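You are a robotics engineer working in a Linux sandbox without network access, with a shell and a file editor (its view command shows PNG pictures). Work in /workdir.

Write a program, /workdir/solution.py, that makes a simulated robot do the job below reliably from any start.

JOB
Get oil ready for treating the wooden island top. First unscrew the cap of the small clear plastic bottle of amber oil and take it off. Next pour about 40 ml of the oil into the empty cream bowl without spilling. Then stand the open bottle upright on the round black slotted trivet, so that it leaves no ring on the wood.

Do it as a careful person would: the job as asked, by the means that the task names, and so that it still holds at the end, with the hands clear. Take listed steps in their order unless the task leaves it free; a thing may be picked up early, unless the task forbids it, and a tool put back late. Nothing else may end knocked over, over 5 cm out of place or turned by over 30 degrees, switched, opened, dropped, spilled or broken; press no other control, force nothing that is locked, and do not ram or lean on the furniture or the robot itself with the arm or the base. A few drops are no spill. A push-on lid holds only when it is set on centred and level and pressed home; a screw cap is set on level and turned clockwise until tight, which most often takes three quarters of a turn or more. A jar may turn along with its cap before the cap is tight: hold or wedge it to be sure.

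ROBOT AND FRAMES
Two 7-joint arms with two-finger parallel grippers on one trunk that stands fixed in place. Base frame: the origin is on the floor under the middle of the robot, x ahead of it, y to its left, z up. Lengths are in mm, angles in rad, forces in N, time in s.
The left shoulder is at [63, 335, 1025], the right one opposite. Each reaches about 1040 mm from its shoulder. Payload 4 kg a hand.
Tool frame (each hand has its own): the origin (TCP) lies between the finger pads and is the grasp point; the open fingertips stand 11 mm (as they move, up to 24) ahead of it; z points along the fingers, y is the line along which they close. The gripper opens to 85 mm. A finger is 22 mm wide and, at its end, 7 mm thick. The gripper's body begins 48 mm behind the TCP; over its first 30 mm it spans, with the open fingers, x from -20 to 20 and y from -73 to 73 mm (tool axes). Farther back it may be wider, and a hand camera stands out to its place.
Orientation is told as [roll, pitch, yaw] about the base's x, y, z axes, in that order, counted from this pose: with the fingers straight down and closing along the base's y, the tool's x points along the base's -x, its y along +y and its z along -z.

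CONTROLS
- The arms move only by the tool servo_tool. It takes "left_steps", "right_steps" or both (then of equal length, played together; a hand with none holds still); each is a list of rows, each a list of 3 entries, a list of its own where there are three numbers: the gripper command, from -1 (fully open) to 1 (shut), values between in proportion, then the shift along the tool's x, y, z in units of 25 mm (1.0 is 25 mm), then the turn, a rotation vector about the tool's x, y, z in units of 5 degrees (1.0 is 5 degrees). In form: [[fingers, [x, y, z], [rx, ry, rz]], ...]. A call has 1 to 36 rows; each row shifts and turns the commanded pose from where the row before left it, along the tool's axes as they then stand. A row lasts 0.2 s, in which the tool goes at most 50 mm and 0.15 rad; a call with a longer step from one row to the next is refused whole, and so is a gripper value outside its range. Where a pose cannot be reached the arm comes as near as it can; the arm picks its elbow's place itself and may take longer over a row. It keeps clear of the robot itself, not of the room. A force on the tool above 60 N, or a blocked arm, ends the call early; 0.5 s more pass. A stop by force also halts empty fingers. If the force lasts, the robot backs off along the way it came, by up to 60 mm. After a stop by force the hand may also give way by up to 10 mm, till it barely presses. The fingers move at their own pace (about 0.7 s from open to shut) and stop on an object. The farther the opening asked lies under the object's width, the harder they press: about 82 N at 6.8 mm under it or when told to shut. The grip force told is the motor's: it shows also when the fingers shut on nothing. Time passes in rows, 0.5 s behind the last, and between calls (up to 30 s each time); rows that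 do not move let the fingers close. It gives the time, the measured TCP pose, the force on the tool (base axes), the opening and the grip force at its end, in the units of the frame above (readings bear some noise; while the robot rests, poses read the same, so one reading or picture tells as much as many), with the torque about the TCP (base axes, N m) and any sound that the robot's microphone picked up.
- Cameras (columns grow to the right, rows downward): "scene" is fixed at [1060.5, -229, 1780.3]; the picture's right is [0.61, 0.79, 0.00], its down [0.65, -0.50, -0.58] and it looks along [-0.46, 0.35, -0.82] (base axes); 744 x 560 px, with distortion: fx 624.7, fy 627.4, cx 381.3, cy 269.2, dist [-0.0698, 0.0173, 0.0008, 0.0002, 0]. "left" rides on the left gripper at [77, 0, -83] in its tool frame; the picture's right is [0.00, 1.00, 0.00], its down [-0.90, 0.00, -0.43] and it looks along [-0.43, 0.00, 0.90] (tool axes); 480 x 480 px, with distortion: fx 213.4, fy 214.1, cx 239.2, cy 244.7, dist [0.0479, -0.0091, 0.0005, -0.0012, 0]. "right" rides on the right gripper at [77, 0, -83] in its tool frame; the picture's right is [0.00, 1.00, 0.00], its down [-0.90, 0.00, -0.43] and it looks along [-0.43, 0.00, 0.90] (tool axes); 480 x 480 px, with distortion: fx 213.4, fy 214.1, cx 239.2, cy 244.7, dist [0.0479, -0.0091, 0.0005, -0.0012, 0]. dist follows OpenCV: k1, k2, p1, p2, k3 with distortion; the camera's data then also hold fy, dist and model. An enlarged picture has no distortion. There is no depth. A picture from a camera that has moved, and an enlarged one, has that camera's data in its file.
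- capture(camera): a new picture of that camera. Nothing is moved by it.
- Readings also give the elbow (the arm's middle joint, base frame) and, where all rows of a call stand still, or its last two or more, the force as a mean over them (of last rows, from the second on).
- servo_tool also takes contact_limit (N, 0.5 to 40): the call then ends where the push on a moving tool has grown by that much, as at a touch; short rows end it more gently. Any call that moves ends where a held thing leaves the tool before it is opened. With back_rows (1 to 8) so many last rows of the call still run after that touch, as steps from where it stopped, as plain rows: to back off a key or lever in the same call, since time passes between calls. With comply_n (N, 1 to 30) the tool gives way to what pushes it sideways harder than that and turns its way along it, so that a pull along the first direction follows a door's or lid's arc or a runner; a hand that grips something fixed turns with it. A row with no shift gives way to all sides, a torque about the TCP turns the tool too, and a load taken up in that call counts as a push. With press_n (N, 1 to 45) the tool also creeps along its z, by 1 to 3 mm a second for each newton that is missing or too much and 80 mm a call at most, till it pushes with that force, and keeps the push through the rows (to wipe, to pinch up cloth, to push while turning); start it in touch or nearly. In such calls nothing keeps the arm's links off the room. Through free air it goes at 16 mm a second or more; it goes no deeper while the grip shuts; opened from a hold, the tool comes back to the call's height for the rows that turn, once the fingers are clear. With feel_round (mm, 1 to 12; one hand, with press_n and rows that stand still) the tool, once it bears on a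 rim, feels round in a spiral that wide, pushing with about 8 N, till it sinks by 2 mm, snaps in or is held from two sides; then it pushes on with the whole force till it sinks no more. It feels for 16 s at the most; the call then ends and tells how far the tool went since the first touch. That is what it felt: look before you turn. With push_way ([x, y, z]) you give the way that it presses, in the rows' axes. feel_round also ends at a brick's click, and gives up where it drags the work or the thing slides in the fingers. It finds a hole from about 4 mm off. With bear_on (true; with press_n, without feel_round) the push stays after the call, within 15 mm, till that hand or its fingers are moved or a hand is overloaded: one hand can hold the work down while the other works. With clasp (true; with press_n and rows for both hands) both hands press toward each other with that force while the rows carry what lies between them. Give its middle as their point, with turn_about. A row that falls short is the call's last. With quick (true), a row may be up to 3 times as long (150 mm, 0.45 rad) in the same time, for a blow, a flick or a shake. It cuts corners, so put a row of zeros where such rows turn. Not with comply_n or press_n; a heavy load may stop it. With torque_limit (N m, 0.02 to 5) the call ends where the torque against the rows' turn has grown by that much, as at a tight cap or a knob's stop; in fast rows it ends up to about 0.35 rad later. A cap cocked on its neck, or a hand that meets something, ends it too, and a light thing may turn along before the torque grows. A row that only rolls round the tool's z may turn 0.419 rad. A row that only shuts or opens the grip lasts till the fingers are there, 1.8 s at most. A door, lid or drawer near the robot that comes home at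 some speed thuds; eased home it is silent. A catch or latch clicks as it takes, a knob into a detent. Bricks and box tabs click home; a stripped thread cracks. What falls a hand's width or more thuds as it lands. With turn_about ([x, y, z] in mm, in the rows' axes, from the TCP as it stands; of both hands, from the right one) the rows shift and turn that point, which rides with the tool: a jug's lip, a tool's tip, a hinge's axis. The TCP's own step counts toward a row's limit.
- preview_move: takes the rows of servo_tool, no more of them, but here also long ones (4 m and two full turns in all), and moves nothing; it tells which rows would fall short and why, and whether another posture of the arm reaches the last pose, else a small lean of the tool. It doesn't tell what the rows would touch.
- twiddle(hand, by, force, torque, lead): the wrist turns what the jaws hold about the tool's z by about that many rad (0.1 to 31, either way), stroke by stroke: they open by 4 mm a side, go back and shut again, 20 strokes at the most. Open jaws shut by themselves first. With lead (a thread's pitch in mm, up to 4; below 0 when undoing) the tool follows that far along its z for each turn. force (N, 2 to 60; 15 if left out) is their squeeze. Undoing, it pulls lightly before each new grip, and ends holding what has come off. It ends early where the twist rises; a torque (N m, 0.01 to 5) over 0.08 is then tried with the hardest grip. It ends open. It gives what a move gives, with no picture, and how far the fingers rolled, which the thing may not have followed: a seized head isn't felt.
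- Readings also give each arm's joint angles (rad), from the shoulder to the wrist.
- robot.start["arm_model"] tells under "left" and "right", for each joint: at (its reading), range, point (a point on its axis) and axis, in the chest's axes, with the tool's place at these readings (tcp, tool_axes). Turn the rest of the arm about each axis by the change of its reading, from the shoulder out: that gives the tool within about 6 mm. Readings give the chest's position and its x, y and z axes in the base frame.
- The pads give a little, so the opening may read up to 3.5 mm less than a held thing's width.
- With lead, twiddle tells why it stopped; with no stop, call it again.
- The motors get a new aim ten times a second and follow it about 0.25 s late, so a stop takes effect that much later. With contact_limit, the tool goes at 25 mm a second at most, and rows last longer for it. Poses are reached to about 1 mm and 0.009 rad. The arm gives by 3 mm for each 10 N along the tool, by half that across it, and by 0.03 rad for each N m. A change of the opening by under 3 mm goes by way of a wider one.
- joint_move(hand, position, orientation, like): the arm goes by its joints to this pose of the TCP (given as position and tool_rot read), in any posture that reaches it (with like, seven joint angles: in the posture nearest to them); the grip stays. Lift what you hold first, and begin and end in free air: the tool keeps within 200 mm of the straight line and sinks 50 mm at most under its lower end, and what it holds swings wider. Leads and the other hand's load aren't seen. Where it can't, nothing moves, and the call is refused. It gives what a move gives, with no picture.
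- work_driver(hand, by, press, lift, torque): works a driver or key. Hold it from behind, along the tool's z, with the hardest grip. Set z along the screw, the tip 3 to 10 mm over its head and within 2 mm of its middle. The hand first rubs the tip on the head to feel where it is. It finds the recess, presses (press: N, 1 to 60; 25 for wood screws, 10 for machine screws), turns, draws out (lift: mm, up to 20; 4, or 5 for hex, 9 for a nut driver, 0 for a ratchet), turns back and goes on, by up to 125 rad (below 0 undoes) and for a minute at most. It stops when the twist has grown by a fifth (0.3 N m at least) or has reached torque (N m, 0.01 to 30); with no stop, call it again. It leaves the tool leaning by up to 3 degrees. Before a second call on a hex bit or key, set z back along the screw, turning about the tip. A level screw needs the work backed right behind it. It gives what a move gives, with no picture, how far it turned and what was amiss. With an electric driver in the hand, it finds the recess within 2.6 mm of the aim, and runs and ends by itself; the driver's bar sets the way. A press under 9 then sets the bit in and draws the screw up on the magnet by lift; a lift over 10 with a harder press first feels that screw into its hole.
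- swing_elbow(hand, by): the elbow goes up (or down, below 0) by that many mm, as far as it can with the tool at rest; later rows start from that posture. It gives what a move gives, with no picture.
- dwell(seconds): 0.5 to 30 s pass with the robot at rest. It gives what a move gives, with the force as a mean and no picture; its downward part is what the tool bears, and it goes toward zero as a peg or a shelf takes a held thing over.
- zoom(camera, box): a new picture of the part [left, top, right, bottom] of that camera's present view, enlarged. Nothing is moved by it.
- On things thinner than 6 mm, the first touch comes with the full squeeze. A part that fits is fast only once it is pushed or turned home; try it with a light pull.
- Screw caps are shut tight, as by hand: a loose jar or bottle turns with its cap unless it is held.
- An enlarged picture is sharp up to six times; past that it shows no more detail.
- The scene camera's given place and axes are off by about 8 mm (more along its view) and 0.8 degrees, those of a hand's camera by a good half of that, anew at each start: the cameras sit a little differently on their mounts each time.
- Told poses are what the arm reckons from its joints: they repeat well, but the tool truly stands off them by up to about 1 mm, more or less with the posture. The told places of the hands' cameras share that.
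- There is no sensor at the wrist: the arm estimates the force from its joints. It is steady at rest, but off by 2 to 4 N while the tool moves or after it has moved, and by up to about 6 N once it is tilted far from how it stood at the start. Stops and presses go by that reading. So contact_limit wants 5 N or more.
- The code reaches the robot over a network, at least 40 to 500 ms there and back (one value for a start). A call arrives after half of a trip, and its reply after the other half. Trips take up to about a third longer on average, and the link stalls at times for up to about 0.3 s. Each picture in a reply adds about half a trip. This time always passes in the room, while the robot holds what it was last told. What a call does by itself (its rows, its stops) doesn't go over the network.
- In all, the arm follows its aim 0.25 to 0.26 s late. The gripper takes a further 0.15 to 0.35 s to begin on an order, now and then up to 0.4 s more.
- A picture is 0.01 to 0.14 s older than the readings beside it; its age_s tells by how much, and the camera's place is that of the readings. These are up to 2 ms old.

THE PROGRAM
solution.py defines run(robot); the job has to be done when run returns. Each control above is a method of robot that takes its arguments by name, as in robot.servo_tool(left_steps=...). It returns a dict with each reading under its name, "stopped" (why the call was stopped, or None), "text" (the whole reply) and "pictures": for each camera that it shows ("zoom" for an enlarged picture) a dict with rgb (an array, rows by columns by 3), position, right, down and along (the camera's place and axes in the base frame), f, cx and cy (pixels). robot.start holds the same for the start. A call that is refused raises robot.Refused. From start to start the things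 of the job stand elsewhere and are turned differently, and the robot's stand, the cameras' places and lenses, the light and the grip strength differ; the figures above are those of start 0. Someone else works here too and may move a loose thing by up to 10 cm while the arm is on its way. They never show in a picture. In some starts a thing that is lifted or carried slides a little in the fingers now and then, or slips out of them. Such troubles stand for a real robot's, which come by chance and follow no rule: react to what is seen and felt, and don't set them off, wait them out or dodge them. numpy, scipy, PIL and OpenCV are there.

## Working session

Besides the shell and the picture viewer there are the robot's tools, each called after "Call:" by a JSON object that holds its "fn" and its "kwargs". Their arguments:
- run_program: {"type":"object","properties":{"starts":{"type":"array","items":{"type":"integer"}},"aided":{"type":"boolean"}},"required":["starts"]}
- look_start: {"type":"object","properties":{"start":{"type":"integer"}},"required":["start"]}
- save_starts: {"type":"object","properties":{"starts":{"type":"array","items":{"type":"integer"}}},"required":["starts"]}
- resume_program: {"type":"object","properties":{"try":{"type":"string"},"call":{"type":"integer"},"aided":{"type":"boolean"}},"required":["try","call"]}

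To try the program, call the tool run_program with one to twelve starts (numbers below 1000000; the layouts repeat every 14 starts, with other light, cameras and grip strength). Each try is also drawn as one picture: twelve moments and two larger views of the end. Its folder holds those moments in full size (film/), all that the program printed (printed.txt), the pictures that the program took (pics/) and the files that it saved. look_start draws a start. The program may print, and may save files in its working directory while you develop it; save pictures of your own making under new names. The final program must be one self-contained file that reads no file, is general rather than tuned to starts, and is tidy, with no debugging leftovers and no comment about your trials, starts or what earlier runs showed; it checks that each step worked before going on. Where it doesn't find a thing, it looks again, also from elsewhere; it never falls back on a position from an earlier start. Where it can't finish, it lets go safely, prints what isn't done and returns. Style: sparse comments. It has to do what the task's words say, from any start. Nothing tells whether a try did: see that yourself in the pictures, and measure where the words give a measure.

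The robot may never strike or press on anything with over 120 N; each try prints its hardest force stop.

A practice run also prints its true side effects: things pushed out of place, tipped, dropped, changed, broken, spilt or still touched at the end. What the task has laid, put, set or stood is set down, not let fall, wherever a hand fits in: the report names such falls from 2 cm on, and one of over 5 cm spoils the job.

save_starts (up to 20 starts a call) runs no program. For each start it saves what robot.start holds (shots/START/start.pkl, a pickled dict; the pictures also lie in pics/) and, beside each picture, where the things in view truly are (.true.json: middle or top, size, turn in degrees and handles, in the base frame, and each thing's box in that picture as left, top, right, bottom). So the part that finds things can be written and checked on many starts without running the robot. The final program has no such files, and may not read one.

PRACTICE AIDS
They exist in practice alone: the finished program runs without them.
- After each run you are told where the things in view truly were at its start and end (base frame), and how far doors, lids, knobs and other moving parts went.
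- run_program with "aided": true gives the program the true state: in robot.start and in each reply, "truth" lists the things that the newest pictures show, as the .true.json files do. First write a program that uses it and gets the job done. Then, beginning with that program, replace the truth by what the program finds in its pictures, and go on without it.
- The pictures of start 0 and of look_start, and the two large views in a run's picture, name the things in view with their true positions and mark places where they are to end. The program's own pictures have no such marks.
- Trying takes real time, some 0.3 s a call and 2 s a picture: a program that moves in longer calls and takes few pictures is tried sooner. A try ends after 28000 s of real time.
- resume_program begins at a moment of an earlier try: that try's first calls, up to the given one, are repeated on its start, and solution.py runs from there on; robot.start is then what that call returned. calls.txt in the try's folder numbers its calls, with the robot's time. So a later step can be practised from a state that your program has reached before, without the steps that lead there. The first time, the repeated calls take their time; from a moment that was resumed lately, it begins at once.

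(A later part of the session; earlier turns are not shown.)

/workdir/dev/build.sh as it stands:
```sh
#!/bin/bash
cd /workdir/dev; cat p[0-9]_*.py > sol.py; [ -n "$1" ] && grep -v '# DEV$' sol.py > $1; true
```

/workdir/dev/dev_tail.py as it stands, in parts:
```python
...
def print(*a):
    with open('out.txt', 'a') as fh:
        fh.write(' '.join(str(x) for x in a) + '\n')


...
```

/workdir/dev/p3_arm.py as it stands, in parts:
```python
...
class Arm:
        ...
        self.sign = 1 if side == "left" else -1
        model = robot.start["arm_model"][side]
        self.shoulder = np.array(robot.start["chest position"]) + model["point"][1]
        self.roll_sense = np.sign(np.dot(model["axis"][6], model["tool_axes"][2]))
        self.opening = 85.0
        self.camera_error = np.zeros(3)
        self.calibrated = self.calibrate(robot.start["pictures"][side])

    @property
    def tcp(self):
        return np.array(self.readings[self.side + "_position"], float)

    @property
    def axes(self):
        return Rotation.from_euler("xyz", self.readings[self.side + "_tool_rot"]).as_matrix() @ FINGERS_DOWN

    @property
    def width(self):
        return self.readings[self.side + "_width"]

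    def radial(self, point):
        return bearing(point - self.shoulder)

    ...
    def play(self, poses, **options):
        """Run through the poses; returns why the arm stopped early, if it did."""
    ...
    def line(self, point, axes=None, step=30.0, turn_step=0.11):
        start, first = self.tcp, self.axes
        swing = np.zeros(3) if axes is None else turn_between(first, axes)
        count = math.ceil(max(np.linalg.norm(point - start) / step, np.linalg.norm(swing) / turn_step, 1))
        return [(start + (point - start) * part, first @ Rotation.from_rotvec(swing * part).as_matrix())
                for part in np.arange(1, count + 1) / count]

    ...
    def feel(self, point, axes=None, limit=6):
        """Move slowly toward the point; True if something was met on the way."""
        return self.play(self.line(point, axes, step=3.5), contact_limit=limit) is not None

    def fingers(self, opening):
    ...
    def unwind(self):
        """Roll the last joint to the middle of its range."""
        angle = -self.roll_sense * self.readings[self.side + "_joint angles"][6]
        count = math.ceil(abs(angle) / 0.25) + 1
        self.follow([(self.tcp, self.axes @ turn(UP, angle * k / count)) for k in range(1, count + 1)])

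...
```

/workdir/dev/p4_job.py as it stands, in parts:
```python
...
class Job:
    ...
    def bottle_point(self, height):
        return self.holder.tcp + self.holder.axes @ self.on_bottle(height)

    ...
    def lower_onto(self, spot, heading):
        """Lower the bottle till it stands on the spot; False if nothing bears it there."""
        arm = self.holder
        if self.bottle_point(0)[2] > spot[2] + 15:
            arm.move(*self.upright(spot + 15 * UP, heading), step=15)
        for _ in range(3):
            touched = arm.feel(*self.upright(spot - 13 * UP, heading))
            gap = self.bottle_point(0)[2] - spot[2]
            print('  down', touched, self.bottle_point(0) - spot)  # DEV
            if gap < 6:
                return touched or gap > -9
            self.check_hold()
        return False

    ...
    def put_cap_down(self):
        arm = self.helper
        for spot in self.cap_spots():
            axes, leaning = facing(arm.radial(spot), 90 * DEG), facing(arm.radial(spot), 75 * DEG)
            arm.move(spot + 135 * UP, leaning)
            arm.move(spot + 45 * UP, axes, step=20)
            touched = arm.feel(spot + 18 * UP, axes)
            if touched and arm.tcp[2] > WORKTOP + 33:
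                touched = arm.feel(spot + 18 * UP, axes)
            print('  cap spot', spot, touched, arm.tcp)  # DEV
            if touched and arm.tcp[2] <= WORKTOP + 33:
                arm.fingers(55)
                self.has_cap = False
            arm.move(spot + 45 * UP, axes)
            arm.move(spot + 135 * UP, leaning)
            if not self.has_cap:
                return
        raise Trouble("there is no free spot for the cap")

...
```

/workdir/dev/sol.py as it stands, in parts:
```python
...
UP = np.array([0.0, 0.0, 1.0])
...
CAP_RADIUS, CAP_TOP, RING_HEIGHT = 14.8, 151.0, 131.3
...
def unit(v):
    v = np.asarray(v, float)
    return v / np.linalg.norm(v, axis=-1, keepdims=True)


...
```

```bash
cd /workdir/dev; sed -n 420,600p p4_job.py; cat try.sh dev_tail.py brief.sh show.sh
```

```text
        tilts = np.linspace(self.tilt(), tilt, math.ceil(abs(tilt - self.tilt()) / step) + 2)[1:]
        self.holder.follow([self.pouring(t) for t in tilts])

    def locate(self, finder, fitter, name, place):
        """Watch a round thing with the helper's camera and measure where it stands."""
        for attempt in range(4):
            self.helper.watch(place, self.holder, elsewhere=attempt > 1)
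            expected, watching = place, self.helper.tcp
            place = self.search(finder, name, self.helper.look_closely(place + 30 * UP, 215), [self.helper])
            print('  found', name, place)  # DEV
            if apart(place, expected) < 60 and apart(self.helper.tcp, watching) < 1:
                foot = self.sight(fitter, place)[1]
                if foot is not None:
                    return foot
        raise Trouble(f"the {name} can't be seen clearly")

    def sight(self, fitter, place):
        """A close view of a round thing, and its foot (None if it is no longer there)."""
        view = self.helper.look_closely(place + 30 * UP, 115)
        foot, share = fitter(view, at_height(place, 0))
        print('  ', fitter.__name__, foot, '%.2f' % share)  # DEV
        return view, foot if share > 0.45 and abs(foot[2] - WORKTOP) < 12 else None

    def settled_pool(self):
        """What the bowl holds once the oil has stopped running; None if the bowl is gone."""
        readings = []
        while len(readings) < 10:
            self.holder.call("dwell", seconds=4)
            view, bowl = self.sight(fit_bowl, self.bowl)
            if bowl is None:
                return None
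            poured, running = read_pool(view, bowl)
            print('  tilt %.2f' % self.tilt(), poured, running, self.holder.readings['time'])  # DEV
            readings.append(poured)
            steady = len(readings) > 2 and None not in readings[-2:] and abs(poured - readings[-2]) < 0.6
            if poured == 0 or steady and (poured < 10 or not running):
                break
        return next((poured for poured in reversed(readings) if poured is not None), None)

    def tipped_further(self):
        """Whether the bottle has swivelled in the fingers so that it pours more steeply than it should."""
        ring, dip, tilt = self.ring, self.dip, self.tilt()
        if self.check_hold() and self.tilt() > tilt + 2:
            return True
        self.ring, self.dip = ring, dip
        return False

    def dose(self):
        """Tilt step by step, letting the flow die down after each; False if the pool is lost from sight."""
        while self.poured < WANTED_ML - CLOSE_ENOUGH_ML:
            tilt = self.tilt() + np.clip((WANTED_ML - self.poured) / ML_PER_DEGREE, 0.35, 2.2)
            if tilt > STEEPEST_TILT:
                raise Trouble("too little oil shows in the bowl")
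            self.tilt_to(tilt, 0.7)
            if self.tipped_further():
                print('  TIPPED', self.tilt(), tilt)  # DEV
                self.tilt_to(tilt - 2, 3)
            poured = self.settled_pool()
            if poured is None:
                return False
            self.poured = poured
        return True

    def right_bottle(self):
        if self.tilt() > DRY_TILT:
            self.tilt_to(70, 3)
            self.holder.call("dwell", seconds=2)
        self.tilt_to(0, 3)

    def pour(self):
        if self.slide() > MOST_SLIDE + 7:
            self.regrip()
        self.holder.move(*self.pouring(0), step=20)
        for _ in range(3):
            self.bowl = self.locate(find_bowl, fit_bowl, "cream bowl", self.bowl)
            self.carry(*self.pouring(0))
            self.tilt_to(DRY_TILT - 6, 3)
            self.check_hold()
            bowl = self.sight(fit_bowl, self.bowl)[1]
            if bowl is not None:
                self.bowl = bowl
                self.tilt_to(DRY_TILT, 1.5)
            done = bowl is not None and self.dose()
            self.right_bottle()
            print('  POURED', self.poured, read_pool(*self.sight(fit_bowl, self.bowl)))  # DEV
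            if done:
                return
        raise Trouble("the oil in the bowl can't be measured")

    # ---- the trivet

    def overreach(self, arm):
        """How far short of the trivet's middle that arm would have to stand the bottle."""
        above = at_height(self.trivet, TRIVET_HEIGHT + 40)
        return max(arm.stretch(*self.upright(above, arm.radial(above))) - WRIST_REACH + 2, 0)

    def change_hands(self):
        """Where no arm reaches both bowl and trivet, pass the bottle on by way of its first place."""
        if self.overreach(self.helper) > MOST_OFF_MIDDLE:
            raise Trouble("the trivet is out of reach")
        self.helper.park()
        self.pass_back()
        self.take_bottle()

    def trivet_stayed(self):
        trivet = self.sight(fit_trivet, self.trivet)[1]
        return trivet is not None and apart(trivet, self.trivet) < 10

    def stand_on_trivet(self):
        self.helper.park()
        for _ in range(5):
            holder = self.holder
            heading, distance = holder.radial(self.trivet), np.clip(apart(self.trivet, holder.shoulder) - 190, 620, 900)
            self.carry(*self.upright(at_height(holder.shoulder + distance * level(heading), CARRY_HEIGHT), heading))
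            self.trivet = self.locate(find_trivet, fit_trivet, "trivet", self.trivet)
            if self.overreach(holder) > MOST_OFF_MIDDLE:
                self.change_hands()
                continue
            heading = holder.radial(self.trivet)
            spot = at_height(self.trivet, TRIVET_HEIGHT) - self.overreach(holder) * level(heading)
            self.carry(*self.upright(spot + 40 * UP, heading))
            if self.trivet_stayed() and self.lower_onto(spot, heading) and self.trivet_stayed():
                break
            holder.move(*self.upright(spot + 40 * UP, heading), step=15)
        else:
            raise Trouble("the bottle could not be lowered onto the trivet")
        self.release()
        foot, share = fit_neck(holder.look_closely(spot + RING_HEIGHT * UP, 45), ring_outline, spot, 18)
        print('  standing', foot - spot, '%.2f' % share)  # DEV
        holder.move(holder.tcp + 120 * UP - 60 * level(heading))
        if share < 0.4 or abs(foot[2] - spot[2]) > 8:
            raise Trouble("the bottle isn't seen standing on the trivet")

    # ---- giving up

    def free_helper(self):
        arm = self.helper
        if self.has_cap:
            self.put_cap_down()
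        arm.fingers(85)
        arm.move(at_height(arm.tcp, max(arm.tcp[2] - WORKTOP + 50, 215)))
        arm.park()

    def free_holder(self):
        if self.ring is None:
            return
        if self.holder.width > GRIP_WIDTH + 1:
            if self.tilt() > 30:
                self.right_bottle()
            if self.neck is ring_outline:
                with contextlib.suppress(Trouble):
                    self.stand_on_trivet()
            if self.ring is None:
                return
            self.put_back()
        self.release()


def run(robot):
    job = Job(robot)
    steps = [("find the bottle, bowl and trivet", job.survey),
             ("take the cap off", lambda: job.holding(job.open_bottle)),
             ("pour the oil", lambda: job.holding(job.pour)),
             ("stand the bottle on the trivet", lambda: job.holding(job.stand_on_trivet))]
    try:
        while steps:
            steps[0][1]()
            steps.pop(0)
    except (Trouble, robot.Refused) as trouble:
        print(f"Stopped: {trouble}. Not done: {'; '.join(name for name, _ in steps)}.")
        for let_go in (job.free_helper, job.free_holder):
            try:
                let_go()
            except (Trouble, robot.Refused) as further:
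                print(f"While letting go: {further}.")
    else:
        print(f"Done: the cap is off, {job.poured:.0f} ml are in the bowl and the bottle stands on the trivet.")
#!/bin/bash
cd /workdir/dev; ./build.sh; cat sol.py dev_tail.py > ../solution.py; python3 -m pyflakes ../solution.py 2>/dev/null; python3 -c "import ast;ast.parse(open('../solution.py').read())"


# ---- development logging (not part of the final program)
np.set_printoptions(precision=1, suppress=True, linewidth=170)
_run = run


class _Spy:
    def __init__(self, robot):
        self._r, self.n, self.last = robot, 0, {}
        self.start, self.Refused = robot.start, robot.Refused
        self._truth(robot.start)

    def _truth(self, reply):
        for o in reply.get('truth') or []:
            if o['name'] in ('block oil bottle', 'prep bowl', 'lid') or o['name'] == 'trivet' and 'top' in o:
                c = np.array(o.get('top', o.get('centre')))
                if o['name'] not in self.last or (o['name'] in ('prep bowl', 'trivet') or self.n < 22) and o['name'] != 'lid' and np.abs(c - self.last[o['name']]).max() > 1.5:
                    print('    [truth]', o['name'], c, o.get('tilt'))
                self.last[o['name']] = c

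    def __getattr__(self, name):
        def f(**kw):
            reply = getattr(self._r, name)(**kw)
            self.n += 1
            side = 'left' if 'left_steps' in kw or kw.get('hand') == 'left' else 'right'
            if 'time' in reply and side + '_joint angles' in reply:
                with open('log.txt', 'a') as fh:
                    fh.write('%d %s t=%s %s %s q=%s F=%s w=%s %s | %s\n' % (self.n, name, reply['time'], side, reply[side + '_position'], reply[side + '_joint angles'], reply[side + '_force'], reply[side + '_width'], reply['stopped'], [l for l in reply['text'].split('\n') if 'sound' in l or 'short' in l]))
            else:
                with open('log.txt', 'a') as fh:
                    fh.write('%d %s %s %s\n' % (self.n, name, kw, [(o['name'], o.get('top', o.get('centre')), o.get('tilt')) for o in reply.get('truth') or [] if o['name'] in ('block oil bottle', 'lid')]))
            self._truth(reply)
            return reply
        return f


def print(*a):
    with open('out.txt', 'a') as fh:
        fh.write(' '.join(str(x) for x in a) + '\n')


def run(robot):
    try:
        _run(_Spy(robot))
    except Exception:
        import traceback, sys
        print(traceback.format_exc()[-700:])
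        sys.stdout.write('EXC ' + traceback.format_exc()[-160:])
#!/bin/bash
for d in /workdir/runs/$1_start*; do n=${d##*/}; echo "$n looks=$(grep -c lookout $d/out.txt) tw=$(grep -c twiddle $d/out.txt) lasthold=$(grep hold\  $d/out.txt | tail -1 | sed 's/  */ /g' | cut -c7-32) | $(grep ' tilt ' $d/out.txt | awk '{v[$2]=$3; c[$2]++; if(!($2 in s)){s[$2]=1;o[n++]=$2}} END{for(i=0;i<n;i++) if(v[o[i]]!="0.0") printf "%s:%.1f(%d) ",o[i],v[o[i]],c[o[i]]}') | $(grep -v '^ \|holder' $d/out.txt | grep -v ^Done | cut -c1-100 | tr '\n' ';')"; done
#!/bin/bash
# show.sh run_folder : compact out.txt
grep -v "fit_bowl\|  pool\|truth" /workdir/runs/$1/out.txt | cut -c1-130 | sed 's/array//g; s/np.float64//; s/  */ /g' | awk '/ tilt /{printf "%s:%.1f%s ",($2==l?"":$2),$3,substr($4,1,1);l=$2;t=1;next} {if(t)print "";t=0;print}'
```

```bash
cd /workdir/dev; cat p1_vision.py p2_fit.py
```

```text
# ---------------------------------------------------------------- vision

STEP = 4.0
GRID = np.stack(np.meshgrid(np.arange(300, 1250, STEP), np.arange(-680, 720, STEP), indexing="ij"), -1)


def ramp(values, zero, one):
    return np.clip((values - zero) / (one - zero), 0, 1)


class View:
    """A picture with its camera. Colours are judged against the worktop's wood in the same picture."""

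    def __init__(self, picture, shift=0.0):
        self.log = np.log(cv2.GaussianBlur(picture["rgb"].astype(np.float32), (0, 0), 0.7) + 4)
        self.eye = np.array(picture["position"], float) + shift
        self.axes = np.array([picture["right"], picture["down"], picture["along"]], float)
        self.focal = np.array([picture["f"], picture.get("fy", picture["f"])], float)
        self.middle = np.array([picture["cx"], picture["cy"]], float)
        self.dist = np.array(picture.get("dist", np.zeros(5)), float)
        self.size = np.array(self.log.shape[1::-1])
        tones = self.log @ np.array([[0, 1, 0], [1, -1, 1], [0, 0, -1]], np.float32)
        pink = (tones[..., 0] > 4.7) & (abs(tones[..., 1] - 0.16) < 0.11) & (abs(tones[..., 2] - 0.08) < 0.12)
        tones -= np.median(tones[pink], axis=0) if pink.sum() > 500 else np.float32([5.25, 0.14, 0.08])
        self.light, self.red, self.yellow = tones.transpose(2, 0, 1)

    def project(self, points):
        c = (np.asarray(points, float) - self.eye) @ self.axes.T
        depth = np.maximum(c[..., 2], 1e-3)
        x, y = c[..., 0] / depth, c[..., 1] / depth
        r2 = x * x + y * y
        k1, k2, p1, p2, k3 = self.dist
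        gain = np.where(r2 < 3, 1 + r2 * (k1 + r2 * (k2 + r2 * k3)), 1)
        x, y = (x * gain + 2 * p1 * x * y + p2 * (r2 + 2 * x * x),
                y * gain + 2 * p2 * x * y + p1 * (r2 + 2 * y * y))
        return np.clip(np.stack([x, y], -1) * self.focal + self.middle, -9999, 9999)

    def shows(self, points, margin=2):
        uv = self.project(points)
        return ((uv > margin) & (uv < self.size - 1 - margin)).all(-1)

    def pick(self, image, uv):
        uv = uv.astype(np.float32)
        return cv2.remap(np.ascontiguousarray(image, np.float32), uv[..., 0], uv[..., 1], cv2.INTER_LINEAR)

    def plan(self, image, height, xy=GRID):
        """The image as a map of the level plane at that height."""
        return self.pick(image, self.project(np.dstack([xy, np.full(xy.shape[:2], WORKTOP + height)])))

    def wood(self):
        return (ramp(abs(self.red), 0.11, 0.07) * ramp(abs(self.yellow), 0.15, 0.10)
                * ramp(self.light, -0.7, -0.5))

    def pale(self):
        return ramp(self.red, -0.04, -0.08) * ramp(self.light, -0.35, -0.2)

    def black(self):
        return ramp(self.light, -0.25, -0.45) * ramp(self.red, 0.04, -0.02)

    def brown(self):
        return (ramp(self.light, -0.2, -0.45) * ramp(self.red, 0.0, 0.07)
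                * ramp(self.yellow, 0.0, 0.07) * ramp(self.yellow - self.red, 0.3, 0.18))


def band_mean(plan, inner, outer):
    n = int(outer / STEP) + 1
    radius = STEP * np.hypot(*np.mgrid[-n:n + 1, -n:n + 1])
    kernel = ((radius >= inner) & (radius <= outer)).astype(np.float32)
    return cv2.filter2D(plan, -1, kernel / kernel.sum(), borderType=cv2.BORDER_CONSTANT)


def seen_mean(view, image, height, inner, outer, least=0.5):
    """Mean of the image over a ring round each map point, as far as the picture shows that ring."""
    seen = band_mean(view.plan(np.ones_like(image), height), inner, outer)
    return band_mean(view.plan(image, height), inner, outer) / np.maximum(seen, least)


def peaks(score, least, spacing):
    """The spots of the worktop where the score is highest, best first."""
    score, found = score.copy(), []
    while score.max() > least:
        found.append(at_height(GRID[np.unravel_index(score.argmax(), score.shape)], 0))
        score[distance_map(found[-1]) < spacing] = 0
    return found


def distance_map(point):
    return np.linalg.norm(GRID - point[:2], axis=-1)


def find_trivet(view):
    height = TRIVET_HEIGHT - 4
    black, light = view.black(), view.plan(view.light, height)
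    slotted = band_mean(ramp(abs(light - cv2.GaussianBlur(light, (0, 0), 1.5)), 0.02, 0.06), 0, 65)
    score = (seen_mean(view, black, height, 81, 88) * seen_mean(view, view.wood(), height, 100, 114)
             * ramp(seen_mean(view, black, height, 0, 70), 0.15, 0.4) * ramp(slotted, 0.25, 0.5))
    return next(iter(peaks(score, 0.45, 150)), None)


def find_any_bowls(view):
    pale = view.pale()
    return peaks(seen_mean(view, pale, RIM_HEIGHT, 50, 72) * (1 - seen_mean(view, pale, RIM_HEIGHT, 80, 92))
                 * ramp(seen_mean(view, view.wood(), RIM_HEIGHT, 85, 115), 0.1, 0.3), 0.45, 140)


def find_bowl(view):
    """The bowl that is cream all over."""
    cream = seen_mean(view, view.pale() * ramp(view.yellow, -0.05, -0.02), RIM_HEIGHT, 0, 68)
    rated = [(cream.flat[distance_map(bowl).argmin()], bowl) for bowl in find_any_bowls(view)]
    share, bowl = max(rated, key=lambda pair: pair[0], default=(0, None))
    return bowl if share > 0.75 else None


def find_bottle(view, near=None):
    """The capped bottle: a brown cap over amber oil, with wood round its foot."""
    away = unit(GRID - view.eye[:2])
    across = away[..., ::-1] * [1, -1]
    brown, wood = view.brown(), view.wood()

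    def mean(image, height, offsets, ahead=0):
        return np.mean([view.plan(image, height, GRID + o * across + ahead * away) for o in offsets], axis=0)

    cap = (mean(brown, 148, (-9, 0, 9)) + mean(brown, 138, (-9, 0, 9))) / 2
    beside_cap = mean(brown, 143, (-26, -21, 21, 26))
    oil = mean(brown, 74, (-16, -8, 0, 8, 16))
    beside_oil = mean(brown, 74, (-40, -34, 34, 40))
    body = 1 - (mean(wood, 45, (-18, 0, 18)) + mean(wood, 15, (-18, 0, 18))) / 2
    round_foot = (mean(wood, 0, (-42, -35, 35, 42)) + mean(wood, 0, (-25, 0, 25), -36)) / 2
    score = (cap * (1 - 0.6 * beside_cap) * (0.3 + 0.7 * oil) * (1 - 0.8 * beside_oil)
             * (0.3 + 0.7 * body) * (0.15 + 0.85 * round_foot))
    if near is not None:
        score *= distance_map(near) < 170
    return next(iter(peaks(cv2.GaussianBlur(score, (0, 0), 0.8), 0.2, 60)), None)


def find_fallen_bottle(views, near):
    """The foot of the capped bottle and the heading of its cap, if the views agree that it lies on its side."""
    dark = np.min([view.plan(ramp(view.light, -0.1, -0.35), BOTTLE_RADIUS) for view in views], axis=0)
    wood = np.max([view.plan(view.wood(), BOTTLE_RADIUS) for view in views], axis=0)

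    def mean(plan, start, end, inner, outer):
        kernel = ((along > start) & (along < end) & (abs(across) >= inner) & (abs(across) < outer)).astype(np.float32)
        return cv2.filter2D(plan, -1, kernel / kernel.sum())

    found = []
    for heading in np.arange(0, 360, 3) * DEG:
        along, across = np.tensordot(turn(UP, -heading)[:2, :2], STEP * np.mgrid[-40:41, -40:41], 1)
        score = (mean(dark, 130, 151, 0, 14) * (1 - mean(wood, 0, 100, 0, 27)) * mean(wood, 0, 100, 29, 40)
                 * mean(wood, 122, 156, 20, 32) * mean(wood, -20, -2, 0, 27) * (distance_map(near) < 200))
        found += [(score.max(), foot, heading) for foot in peaks(score, 0.35, 400)]
    print('  fallen', max(found, key=lambda f: f[0], default=None))  # DEV
    return max(found, key=lambda option: option[0])[1:] if found else None


# An outline is an array of rows [point, normal]; the thing's own tone lies behind each normal.

def hoop(eye, centre, radius, axis=UP, arc=(-math.pi, math.pi), inward=False):
    """The outline of a circle, with angles counted from its side toward the eye."""
    side = unit(np.cross(axis, eye - centre))
    near = np.cross(side, axis)
    angles = np.arange(*arc, 0.09)[:, None]
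    points = centre + radius * (np.cos(angles) * near + np.sin(angles) * side)
    normals = unit(np.cross(np.cos(angles) * side - np.sin(angles) * near, eye - points))
    return np.stack([points, -normals if inward else normals], axis=1)


def hoops(eye, ring, axis, arcs):
    return np.vstack([hoop(eye, ring + height * axis, radius, axis, arc, inward)
                      for radius, height, arc, inward in arcs])


def ring_outline(eye, ring, axis=UP):
    return hoops(eye, ring, axis, [(14.6, -1.9, (-1.5, 1.5), False), (14.7, -0.8, (1.65, 4.65), False),
                                   (11.9, 0.0, (-1.3, 1.3), True), (11.8, -2.2, (1.85, 4.45), True)])


def cap_outline(eye, ring, axis=UP):
    across = np.cross(axis, eye - ring)
    side, lean = unit(across), CAP_RADIUS / np.linalg.norm(across)
    normals = [lean * np.cross(side, axis) + way * math.sqrt(1 - lean ** 2) * side for way in (-1, 1)]
    flanks = [[ring + CAP_RADIUS * normal + height * axis, normal]
              for normal in normals for height in np.linspace(5, 17, 20)]
    arcs = [(14.6, -1.9, (-1.5, 1.5), False), (14.5, 3.2, (-0.8, 0.8), False),
            (15.0, 18.8, (-1.0, 1.0), True), (14.1, 18.8, (2.3, 4.0), False)]
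    return np.vstack([flanks, hoops(eye, ring, axis, arcs)])


def pads_outline(eye, tcp, axes):
    """The inner faces of the wide open fingers."""
    rows = []
    for way in (-1, 1):
        corners = tcp + [[x, 42.6 * way, z] for x, z in ((-11.8, -22), (-11.8, 11), (11.8, 11), (11.8, -22))] @ axes.T
        for start, end in zip(corners, corners[1:]):
            points = np.linspace(start, end, 26)[2:-2]
            rows.append(np.stack([points, way * unit(np.cross(eye - points, end - start))], axis=1))
    return np.vstack(rows)


def in_picture(view, outline):
    """Pixels and normals of an outline, and the pixels to a millimetre there."""
    pixels = view.project(outline[:, 0])
    normals = view.project(outline.sum(1)) - pixels
    return pixels, unit(normals + 1e-9), np.median(np.linalg.norm(normals, axis=1))


def best_shift(view, tone, outline, shifts, blur, contrast):
    """The shift that lays the outline best on the tone's edges."""
    _, normals, scale = in_picture(view, outline)
    sigma = np.clip(blur * scale, 1, 20)
    down, right = np.gradient(cv2.GaussianBlur(tone, (0, 0), sigma))
    pixels = view.project(outline[:, 0] + shifts[:, None])
    drops = -2.5 * sigma * (view.pick(right, pixels) * normals[:, 0] + view.pick(down, pixels) * normals[:, 1])
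    return shifts[np.tanh(drops / (3 * contrast)).mean(1).argmax()]


def edges_near(view, tone, pixels, normals, reach):
    """Along each normal, the offset at which the tone drops most sharply, and the size of that drop."""
    offsets = np.arange(-reach - 5, reach + 5.01, 0.5)
    samples = pixels[:, None] + offsets[:, None] * normals[:, None]
    drop = -7.5 * gaussian_filter1d(view.pick(tone, samples), 3.0, axis=1, order=1)
    usable = ((samples > 3) & (samples < view.size - 4)).all(-1) & (abs(offsets) <= reach)
    drop *= usable & (drop >= np.roll(drop, 1, axis=1)) & (drop >= np.roll(drop, -1, axis=1))
    best = (drop * (1 - 0.5 * (offsets / reach) ** 2)).argmax(1)
    return offsets[best], drop[np.arange(len(best)), best]


def fit_outline(view, tone, model, guess, slack, reach, contrast):
    """Fit the numbers of an outline, model(numbers), to the edges within reach.

    Returns the numbers and the share of the outline that lies on an edge.
    """
    guess, slack = np.array(guess, float), np.array(slack, float)
    numbers, share = guess, 0.0
    for span in reach * np.array([1.0, 0.8, 0.5, 0.4]):
        outline = model(numbers)
        if view.shows(outline[:, 0]).mean() < 0.3:
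            return guess, 0.0
        pixels, normals, scale = in_picture(view, outline)
        offsets, drops = edges_near(view, tone, pixels, normals, max(span * scale, 2.5))
        slopes = np.column_stack([20 * ((view.project(model(numbers + nudge)[:, 0]) - pixels) * normals).sum(1)
                                  for nudge in np.diag(slack) / 20])
        change = np.zeros(len(guess))
        for width in max(0.15 * span * scale, 0.7) * np.array([8, 4, 2, 1, 1]):
            weights = (drops > contrast) / (1 + ((offsets - slopes @ change) / width) ** 2) ** 2 / (2 * width) ** 2
            change = np.linalg.solve(slopes.T @ (weights[:, None] * slopes) + np.eye(len(guess)),
                                     slopes.T @ (weights * offsets) - (numbers - guess) / slack)
        numbers = numbers + change * slack
        share = np.mean((drops > contrast) & (abs(offsets - slopes @ change) < max(0.25 * reach * scale, 1.5)))
    return numbers, share


def lattice(*ranges):
    return np.array(list(itertools.product(*(np.arange(-reach, reach + 0.01, step) for reach, step in ranges))))


def camera_error(view, tcp, axes):
    """How far a hand's camera sits from its told place, in the tool's axes, judged by its own fingers."""
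    shift = best_shift(view, -view.light, pads_outline(view.eye, tcp, axes),
                       lattice((14, 2), (14, 2), (28, 2)) @ view.axes, 0.8, 0.15)
    shift, share = fit_outline(view, -view.light, lambda n: pads_outline(view.eye, tcp + n, axes),
                               shift, [3, 3, 3], 2.0, 0.12)
    return -shift @ axes if share > 0.65 else None


def neck_tone(view, ring):
    """How like the dark brown cap and neck ring each pixel is, with the glints on the cap's ribs filled in."""
    pixels = max(round(0.9 * view.focal[0] / ((ring - view.eye) @ view.axes[2])), 1)
    tone = cv2.morphologyEx(view.red + view.yellow - 0.6 * view.light, cv2.MORPH_CLOSE, np.ones((1, 2 * pixels + 1)))
    return np.clip(tone, -0.1, 0.9)


def fit_neck(view, outline, foot, reach):
    """The foot of the upright bottle, from the outline of its cap or neck ring."""
    ring = foot + RING_HEIGHT * UP
    tone = neck_tone(view, ring)
    ring += best_shift(view, tone, outline(view.eye, ring),
                       lattice((reach, 1.5), (reach, 1.5), (4.5, 1.5)), 0.9, 0.2)
    ring, share = fit_outline(view, tone, lambda p: outline(view.eye, p), ring, [3, 3, 3], 2.0, 0.1)
    return ring - RING_HEIGHT * UP, share


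def fit_held_neck(view, outline, tcp, axes, ring, dip):
    """The held bottle's neck ring in the tool's frame, and the tool's dip at which the bottle is upright.

    A bottle in the fingers may slide along itself and swivel about the line between the pads.
    """
    def placed(n):
        axis = facing(0, n[3])[2]
        return n[:3] @ [axis, [0, 1, 0], np.cross(axis, [0, 1, 0])], axis

    def model(n):
        return outline(view.eye, tcp + axes @ placed(n)[0], axes @ placed(n)[1])

    tone, held = neck_tone(view, tcp + axes @ ring), ring @ turn([0, 1, 0], dip)
    shifts, guesses = lattice((24, 1), (1.5, 1.5), (9, 1)) - [15, 0, 2], [np.r_[held, dip]]
    for tried in dip + np.array([0, -5, 5, 10, 15]) * DEG:
        frame = axes @ turn([0, 1, 0], tried)
        shift = best_shift(view, tone, model(np.r_[held, tried]), shifts @ frame.T, 0.7, 0.2) @ frame
        guesses.append(np.r_[held + shift, tried])
    fits = [fit_outline(view, tone, model, guess, [2, 2, 2, 1.5 * DEG], 1.5, 0.1) for guess in guesses]
    numbers, share = max(fits, key=lambda fit: fit[1] - 0.3 * abs(fit[0][3] - dip) - 0.008 * abs(fit[0][2] - held[2]))
    return placed(numbers)[0], numbers[3], share


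def fit_round(view, tone, foot, radius, height, contrast):
    """The foot of a round thing, from its outer edge at that height."""
    foot = foot + best_shift(view, tone, hoop(view.eye, foot + height * UP, radius),
                             lattice((24, 2), (24, 2), (0, 1)), 2.0, contrast)
    return fit_outline(view, tone, lambda p: hoop(view.eye, p + height * UP, radius), foot, [6, 6, 6], 4.0, contrast)


def fit_bowl(view, foot):
    return fit_round(view, -view.red, foot, RIM_RADIUS, RIM_HEIGHT, 0.03)


def fit_trivet(view, foot):
    return fit_round(view, -view.red - 0.15 * view.light, foot, TRIVET_RADIUS, TRIVET_HEIGHT - 4, 0.05)


def read_pool(view, bowl):
    """Millilitres in the bowl (None if the pool's edge isn't clear), and whether oil still stirs them."""
    def edge(radius, x=0.0, y=0.0):
        return hoop(view.eye, bowl + [x, y, 14.7 + 0.72 * (radius - 39.8)], radius)

    def along(image, radii):
        return view.pick(image, view.project([edge(radius)[:, 0] for radius in radii]))

    tint = np.median(along(view.yellow, range(18, 30))) - np.median(along(view.yellow, range(56, 62)))
    if tint < 0.08:
        return 0.0, False
    radii, blue = np.arange(26, 58, 0.25), view.log[..., 2]
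    rise = np.percentile(gaussian_filter1d(along(blue, radii), 4, axis=0, order=1), 45, axis=1)
    outermost = radii[np.flatnonzero((rise > 0.6 * rise.max()) & (rise >= np.roll(rise, 1)))[-1]]
    (radius, _, _), share = fit_outline(view, -blue, lambda n: edge(*n), [outermost, 0, 0], [2, 0.7, 0.7], 2.5, 0.05)
    millilitres = max(25.7 + 0.796e-3 * (radius ** 3 - 39.8 ** 3), 1.0)
    print('   pool r %.2f (%.2f) share %.2f tint %.2f' % (radius, outermost, share, tint))  # DEV
    return millilitres if share > 0.35 else None, tint > 0.33 + 0.02 * (radius - 35)
```

```bash
cd /workdir/dev; cp p3_arm.py p3_arm.bak_b; cp p4_job.py p4_job.bak_b
python3 - <<'E'
import re
s=open('p3_arm.py').read()
s=s.replace('''    def radial(self, point):
''','''    @property
    def pinching(self):
        """Whether the fingertips hold something as small as the cap, which calls for gentle moves."""
        return self.opening < 2 * CAP_RADIUS

    def radial(self, point):
''')
s=s.replace('''        start, first = self.tcp, self.axes
        swing =''','''        start, first = self.tcp, self.axes
        if self.pinching:
            step, turn_step = min(step, 14.0), 0.06
        swing =''')
s=s.replace('''        """Move slowly toward the point; True if something was met on the way."""
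        return self.play(self.line(point, axes, step=3.5), contact_limit=limit) is not None
''','''        """Move slowly toward the point; True if something stopped the hand or held it back."""
        way = unit(point - self.tcp)
        stopped = self.play(self.line(point, axes, step=3.5), contact_limit=limit)
        return stopped is not None or (point - self.tcp) @ way > 4
''')
s=s.replace('''        count = math.ceil(abs(angle) / 0.25) + 1
''','''        count = math.ceil(abs(angle) / (0.15 if self.pinching else 0.25)) + 1
''')
open('p3_arm.py','w').write(s)
s=open('p4_job.py').read()
s=s.replace('''            gap = self.bottle_point(0)[2] - spot[2]
            print('  down', touched, self.bottle_point(0) - spot)  # DEV
            if gap < 6:
                return touched or gap > -9
''','''            print('  down', touched, self.bottle_point(0) - spot)  # DEV
            if self.bottle_point(0)[2] < spot[2] + 6:
                return touched
''')
s=s.replace("spot + 18 * UP","spot + 16 * UP")
open('p4_job.py','w').write(s)
E
diff p3_arm.bak_b p3_arm.py; diff p4_job.bak_b p4_job.py; grep -h "cap spot" ../runs/02[01]_*/out.txt ../runs/03[3-7]*/out.txt | awk '{print $(NF-3),$(NF-2),$(NF-1),$NF}' | tr '\n' ';'; ls shots ../shots 2>/dev/null | head -3
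```

```text
27a28,32
>     @property
>     def pinching(self):
>         """Whether the fingertips hold something as small as the cap, which calls for gentle moves."""
>         return self.opening < 2 * CAP_RADIUS
> 
59a65,66
>         if self.pinching:
>             step, turn_step = min(step, 14.0), 0.06
77,78c84,87
<         """Move slowly toward the point; True if something was met on the way."""
<         return self.play(self.line(point, axes, step=3.5), contact_limit=limit) is not None
---
>         """Move slowly toward the point; True if something stopped the hand or held it back."""
>         way = unit(point - self.tcp)
>         stopped = self.play(self.line(point, axes, step=3.5), contact_limit=limit)
>         return stopped is not None or (point - self.tcp) @ way > 4
91c100
<         count = math.ceil(abs(angle) / 0.25) + 1
---
>         count = math.ceil(abs(angle) / (0.15 if self.pinching else 0.25)) + 1
107d106
<             gap = self.bottle_point(0)[2] - spot[2]
109,110c108,109
<             if gap < 6:
<                 return touched or gap > -9
---
>             if self.bottle_point(0)[2] < spot[2] + 6:
>                 return touched
369c368
<             touched = arm.feel(spot + 18 * UP, axes)
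---
>             touched = arm.feel(spot + 16 * UP, axes)
371c370
<                 touched = arm.feel(spot + 18 * UP, axes)
---
>                 touched = arm.feel(spot + 16 * UP, axes)
[ 683.7 -375.6 939.1];[ 696.4 -228.6 938.6];[ 704.1 -180. 938.7];[ 703.7 -191.4 938.7];[ 695.8 -152.5 939.7];True [691.6 375.8 938.8];[ 720.5 -288.2 939.9];True [675.1 -91.8 939.2];True [675.7 -91.5 939.6];[ 691.7 -135.9 939.2];[ 707.9 -200.4 938.6];[ 627.8 -375.3 938.6];[ 708.5 -200.1 938.7];[675.9 -91.4 938. ];True [640.5 -52.1 939.8];688.2 -375.6 940. ];[ 711.8 -243.8 940.6];[ 683.8 -111.5 938.6];[680.1 -99.7 939. ];True [692.5 379.8 940.6];[ 719.8 -283.7 938.7];True [632.5 -36. 938.8];True [632.7 -19.8 940.6];[ 683.8 -111.9 938.8];[691.6 376.8 939. ];[ 688. -376.5 938.7];[636.2 -12.5 939. ];[ 691.6 -135.7 938.8];[ 720.4 -328.1 938.8];[ 707.8 -196. 938.8];[ 716.2 -239.1 938.5];[ 687.8 -123.5 938.7];[ 684.2 -352.7 939.2];[ 707.9 -299.7 939.6];True [624.4 -24.2 939.6];[ 719.7 -284.3 938.4];../shots:
0
1
```

```bash
cd /workdir/dev; ./build.sh final_b.py; python3 -m pyflakes final_b.py; awk 'length>120' final_b.py; grep -n "DEV\|start [0-9]\|run 0" final_b.py; wc -l final_b.py; grep -n "#" final_b.py | grep -v -- "----"; timeout 500 python3 kin.py | tail -16; cp final_b.py ../solution.py
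```

```text
1169 final_b.py
27:DRY_TILT, STEEPEST_TILT = 76.0, 100.0  # degrees
33:OVERVIEWS = [(520, 335, 300, 10, 35), (560, 220, 340, 25, 40), (640, 330, 340, 40, 35)]  # as in Arm.hover
245:# An outline is an array of rows [point, normal]; the thing's own tone lies behind each normal.
601:        self.ring, self.dip = None, GRIP_DIP  # how the bottle sits in the holder's fingers
0 l [0.8 0.4 1.1 0.5] q2>-0.1 q4 1.3-2.4 q6 1.5 | r [0.6 0.3 0.6 2.7] q2>-0.3 q4 0.6-1.7 q6 1.7 
1 l [0.5 0.4 1.  0.7] q2>-0.0 q4 1.3-2.3 q6 1.5 | r [0.6 0.3 0.5 2.7] q2>-0.3 q4 0.6-1.7 q6 1.7 
2 l [0.6 0.2 1.  0.7] q2>0.1 q4 0.9-2.3 q6 1.5 | r [0.6 0.3 0.7 2.7] q2>-0.3 q4 0.6-1.7 q6 1.7 
3 l [0.8 0.4 1.3 0.9] q2>-0.1 q4 1.2-2.4 q6 1.5 | r [0.6 0.3 0.6 2.7] q2>-0.3 q4 0.6-1.7 q6 1.7 
4 l [0.6 0.6 0.9 1.1] q2>0.0 q4 0.4-2.1 q6 1.5 | r [0.6 0.3 0.7 2.7] q2>-0.3 q4 0.6-1.7 q6 1.7 
5 r [0.6 0.4 1.2 0.8] q2>-0.0 q4 1.3-2.2 q6 1.3 | l [0.5 0.3 0.2 2.7] q2>-0.3 q4 0.6-2.1 q6 1.7 
6 l [0.6 0.4 1.5 0.9] q2>-0.1 q4 1.4-2.4 q6 1.5 | r [0.6 0.4 0.3 2.7] q2>-0.3 q4 0.6-2.0 q6 1.7 
7 l [0.6 0.3 1.2 0.6] q2>-0.0 q4 1.1-2.4 q6 1.5 | r [0.6 0.4 0.6 2.7] q2>-0.3 q4 0.6-1.9 q6 1.7 
8 l [0.9 0.4 1.3 0.8] q2>-0.1 q4 1.0-2.4 q6 1.5 | r [0.6 0.4 0.7 2.7] q2>-0.3 q4 0.6-1.7 q6 1.7 
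9 l [1.  0.5 1.7 0.9] q2>-0.1 q4 1.4-2.4 q6 1.5 | r [0.6 0.3 0.1 2.7] q2>-0.4 q4 0.6-2.1 q6 1.7 
10 l [1.1 0.4 1.4 0.8] q2>-0.1 q4 1.4-2.4 q6 1.5 | r [0.6 0.4 0.3 2.7] q2>-0.3 q4 0.6-1.9 q6 1.7 
11 l [1.  0.6 1.  1. ] q2>-0.1 q4 1.1-2.4 q6 1.5 | r [0.6 0.3 0.4 2.7] q2>-0.3 q4 0.6-1.7 q6 1.7 
12 l [0.7 0.3 1.1 0.6] q2>-0.1 q4 1.1-2.3 q6 1.5 | r [0.6 0.3 0.7 2.7] q2>-0.3 q4 0.6-1.9 q6 1.7 
13 l [0.7 0.5 1.4 1. ] q2>-0.0 q4 1.4-2.4 q6 1.5 | r [0.6 0.4 0.4 2.7] q2>-0.3 q4 0.6-1.8 q6 1.7 
python3.13: No module named pyflakes
```

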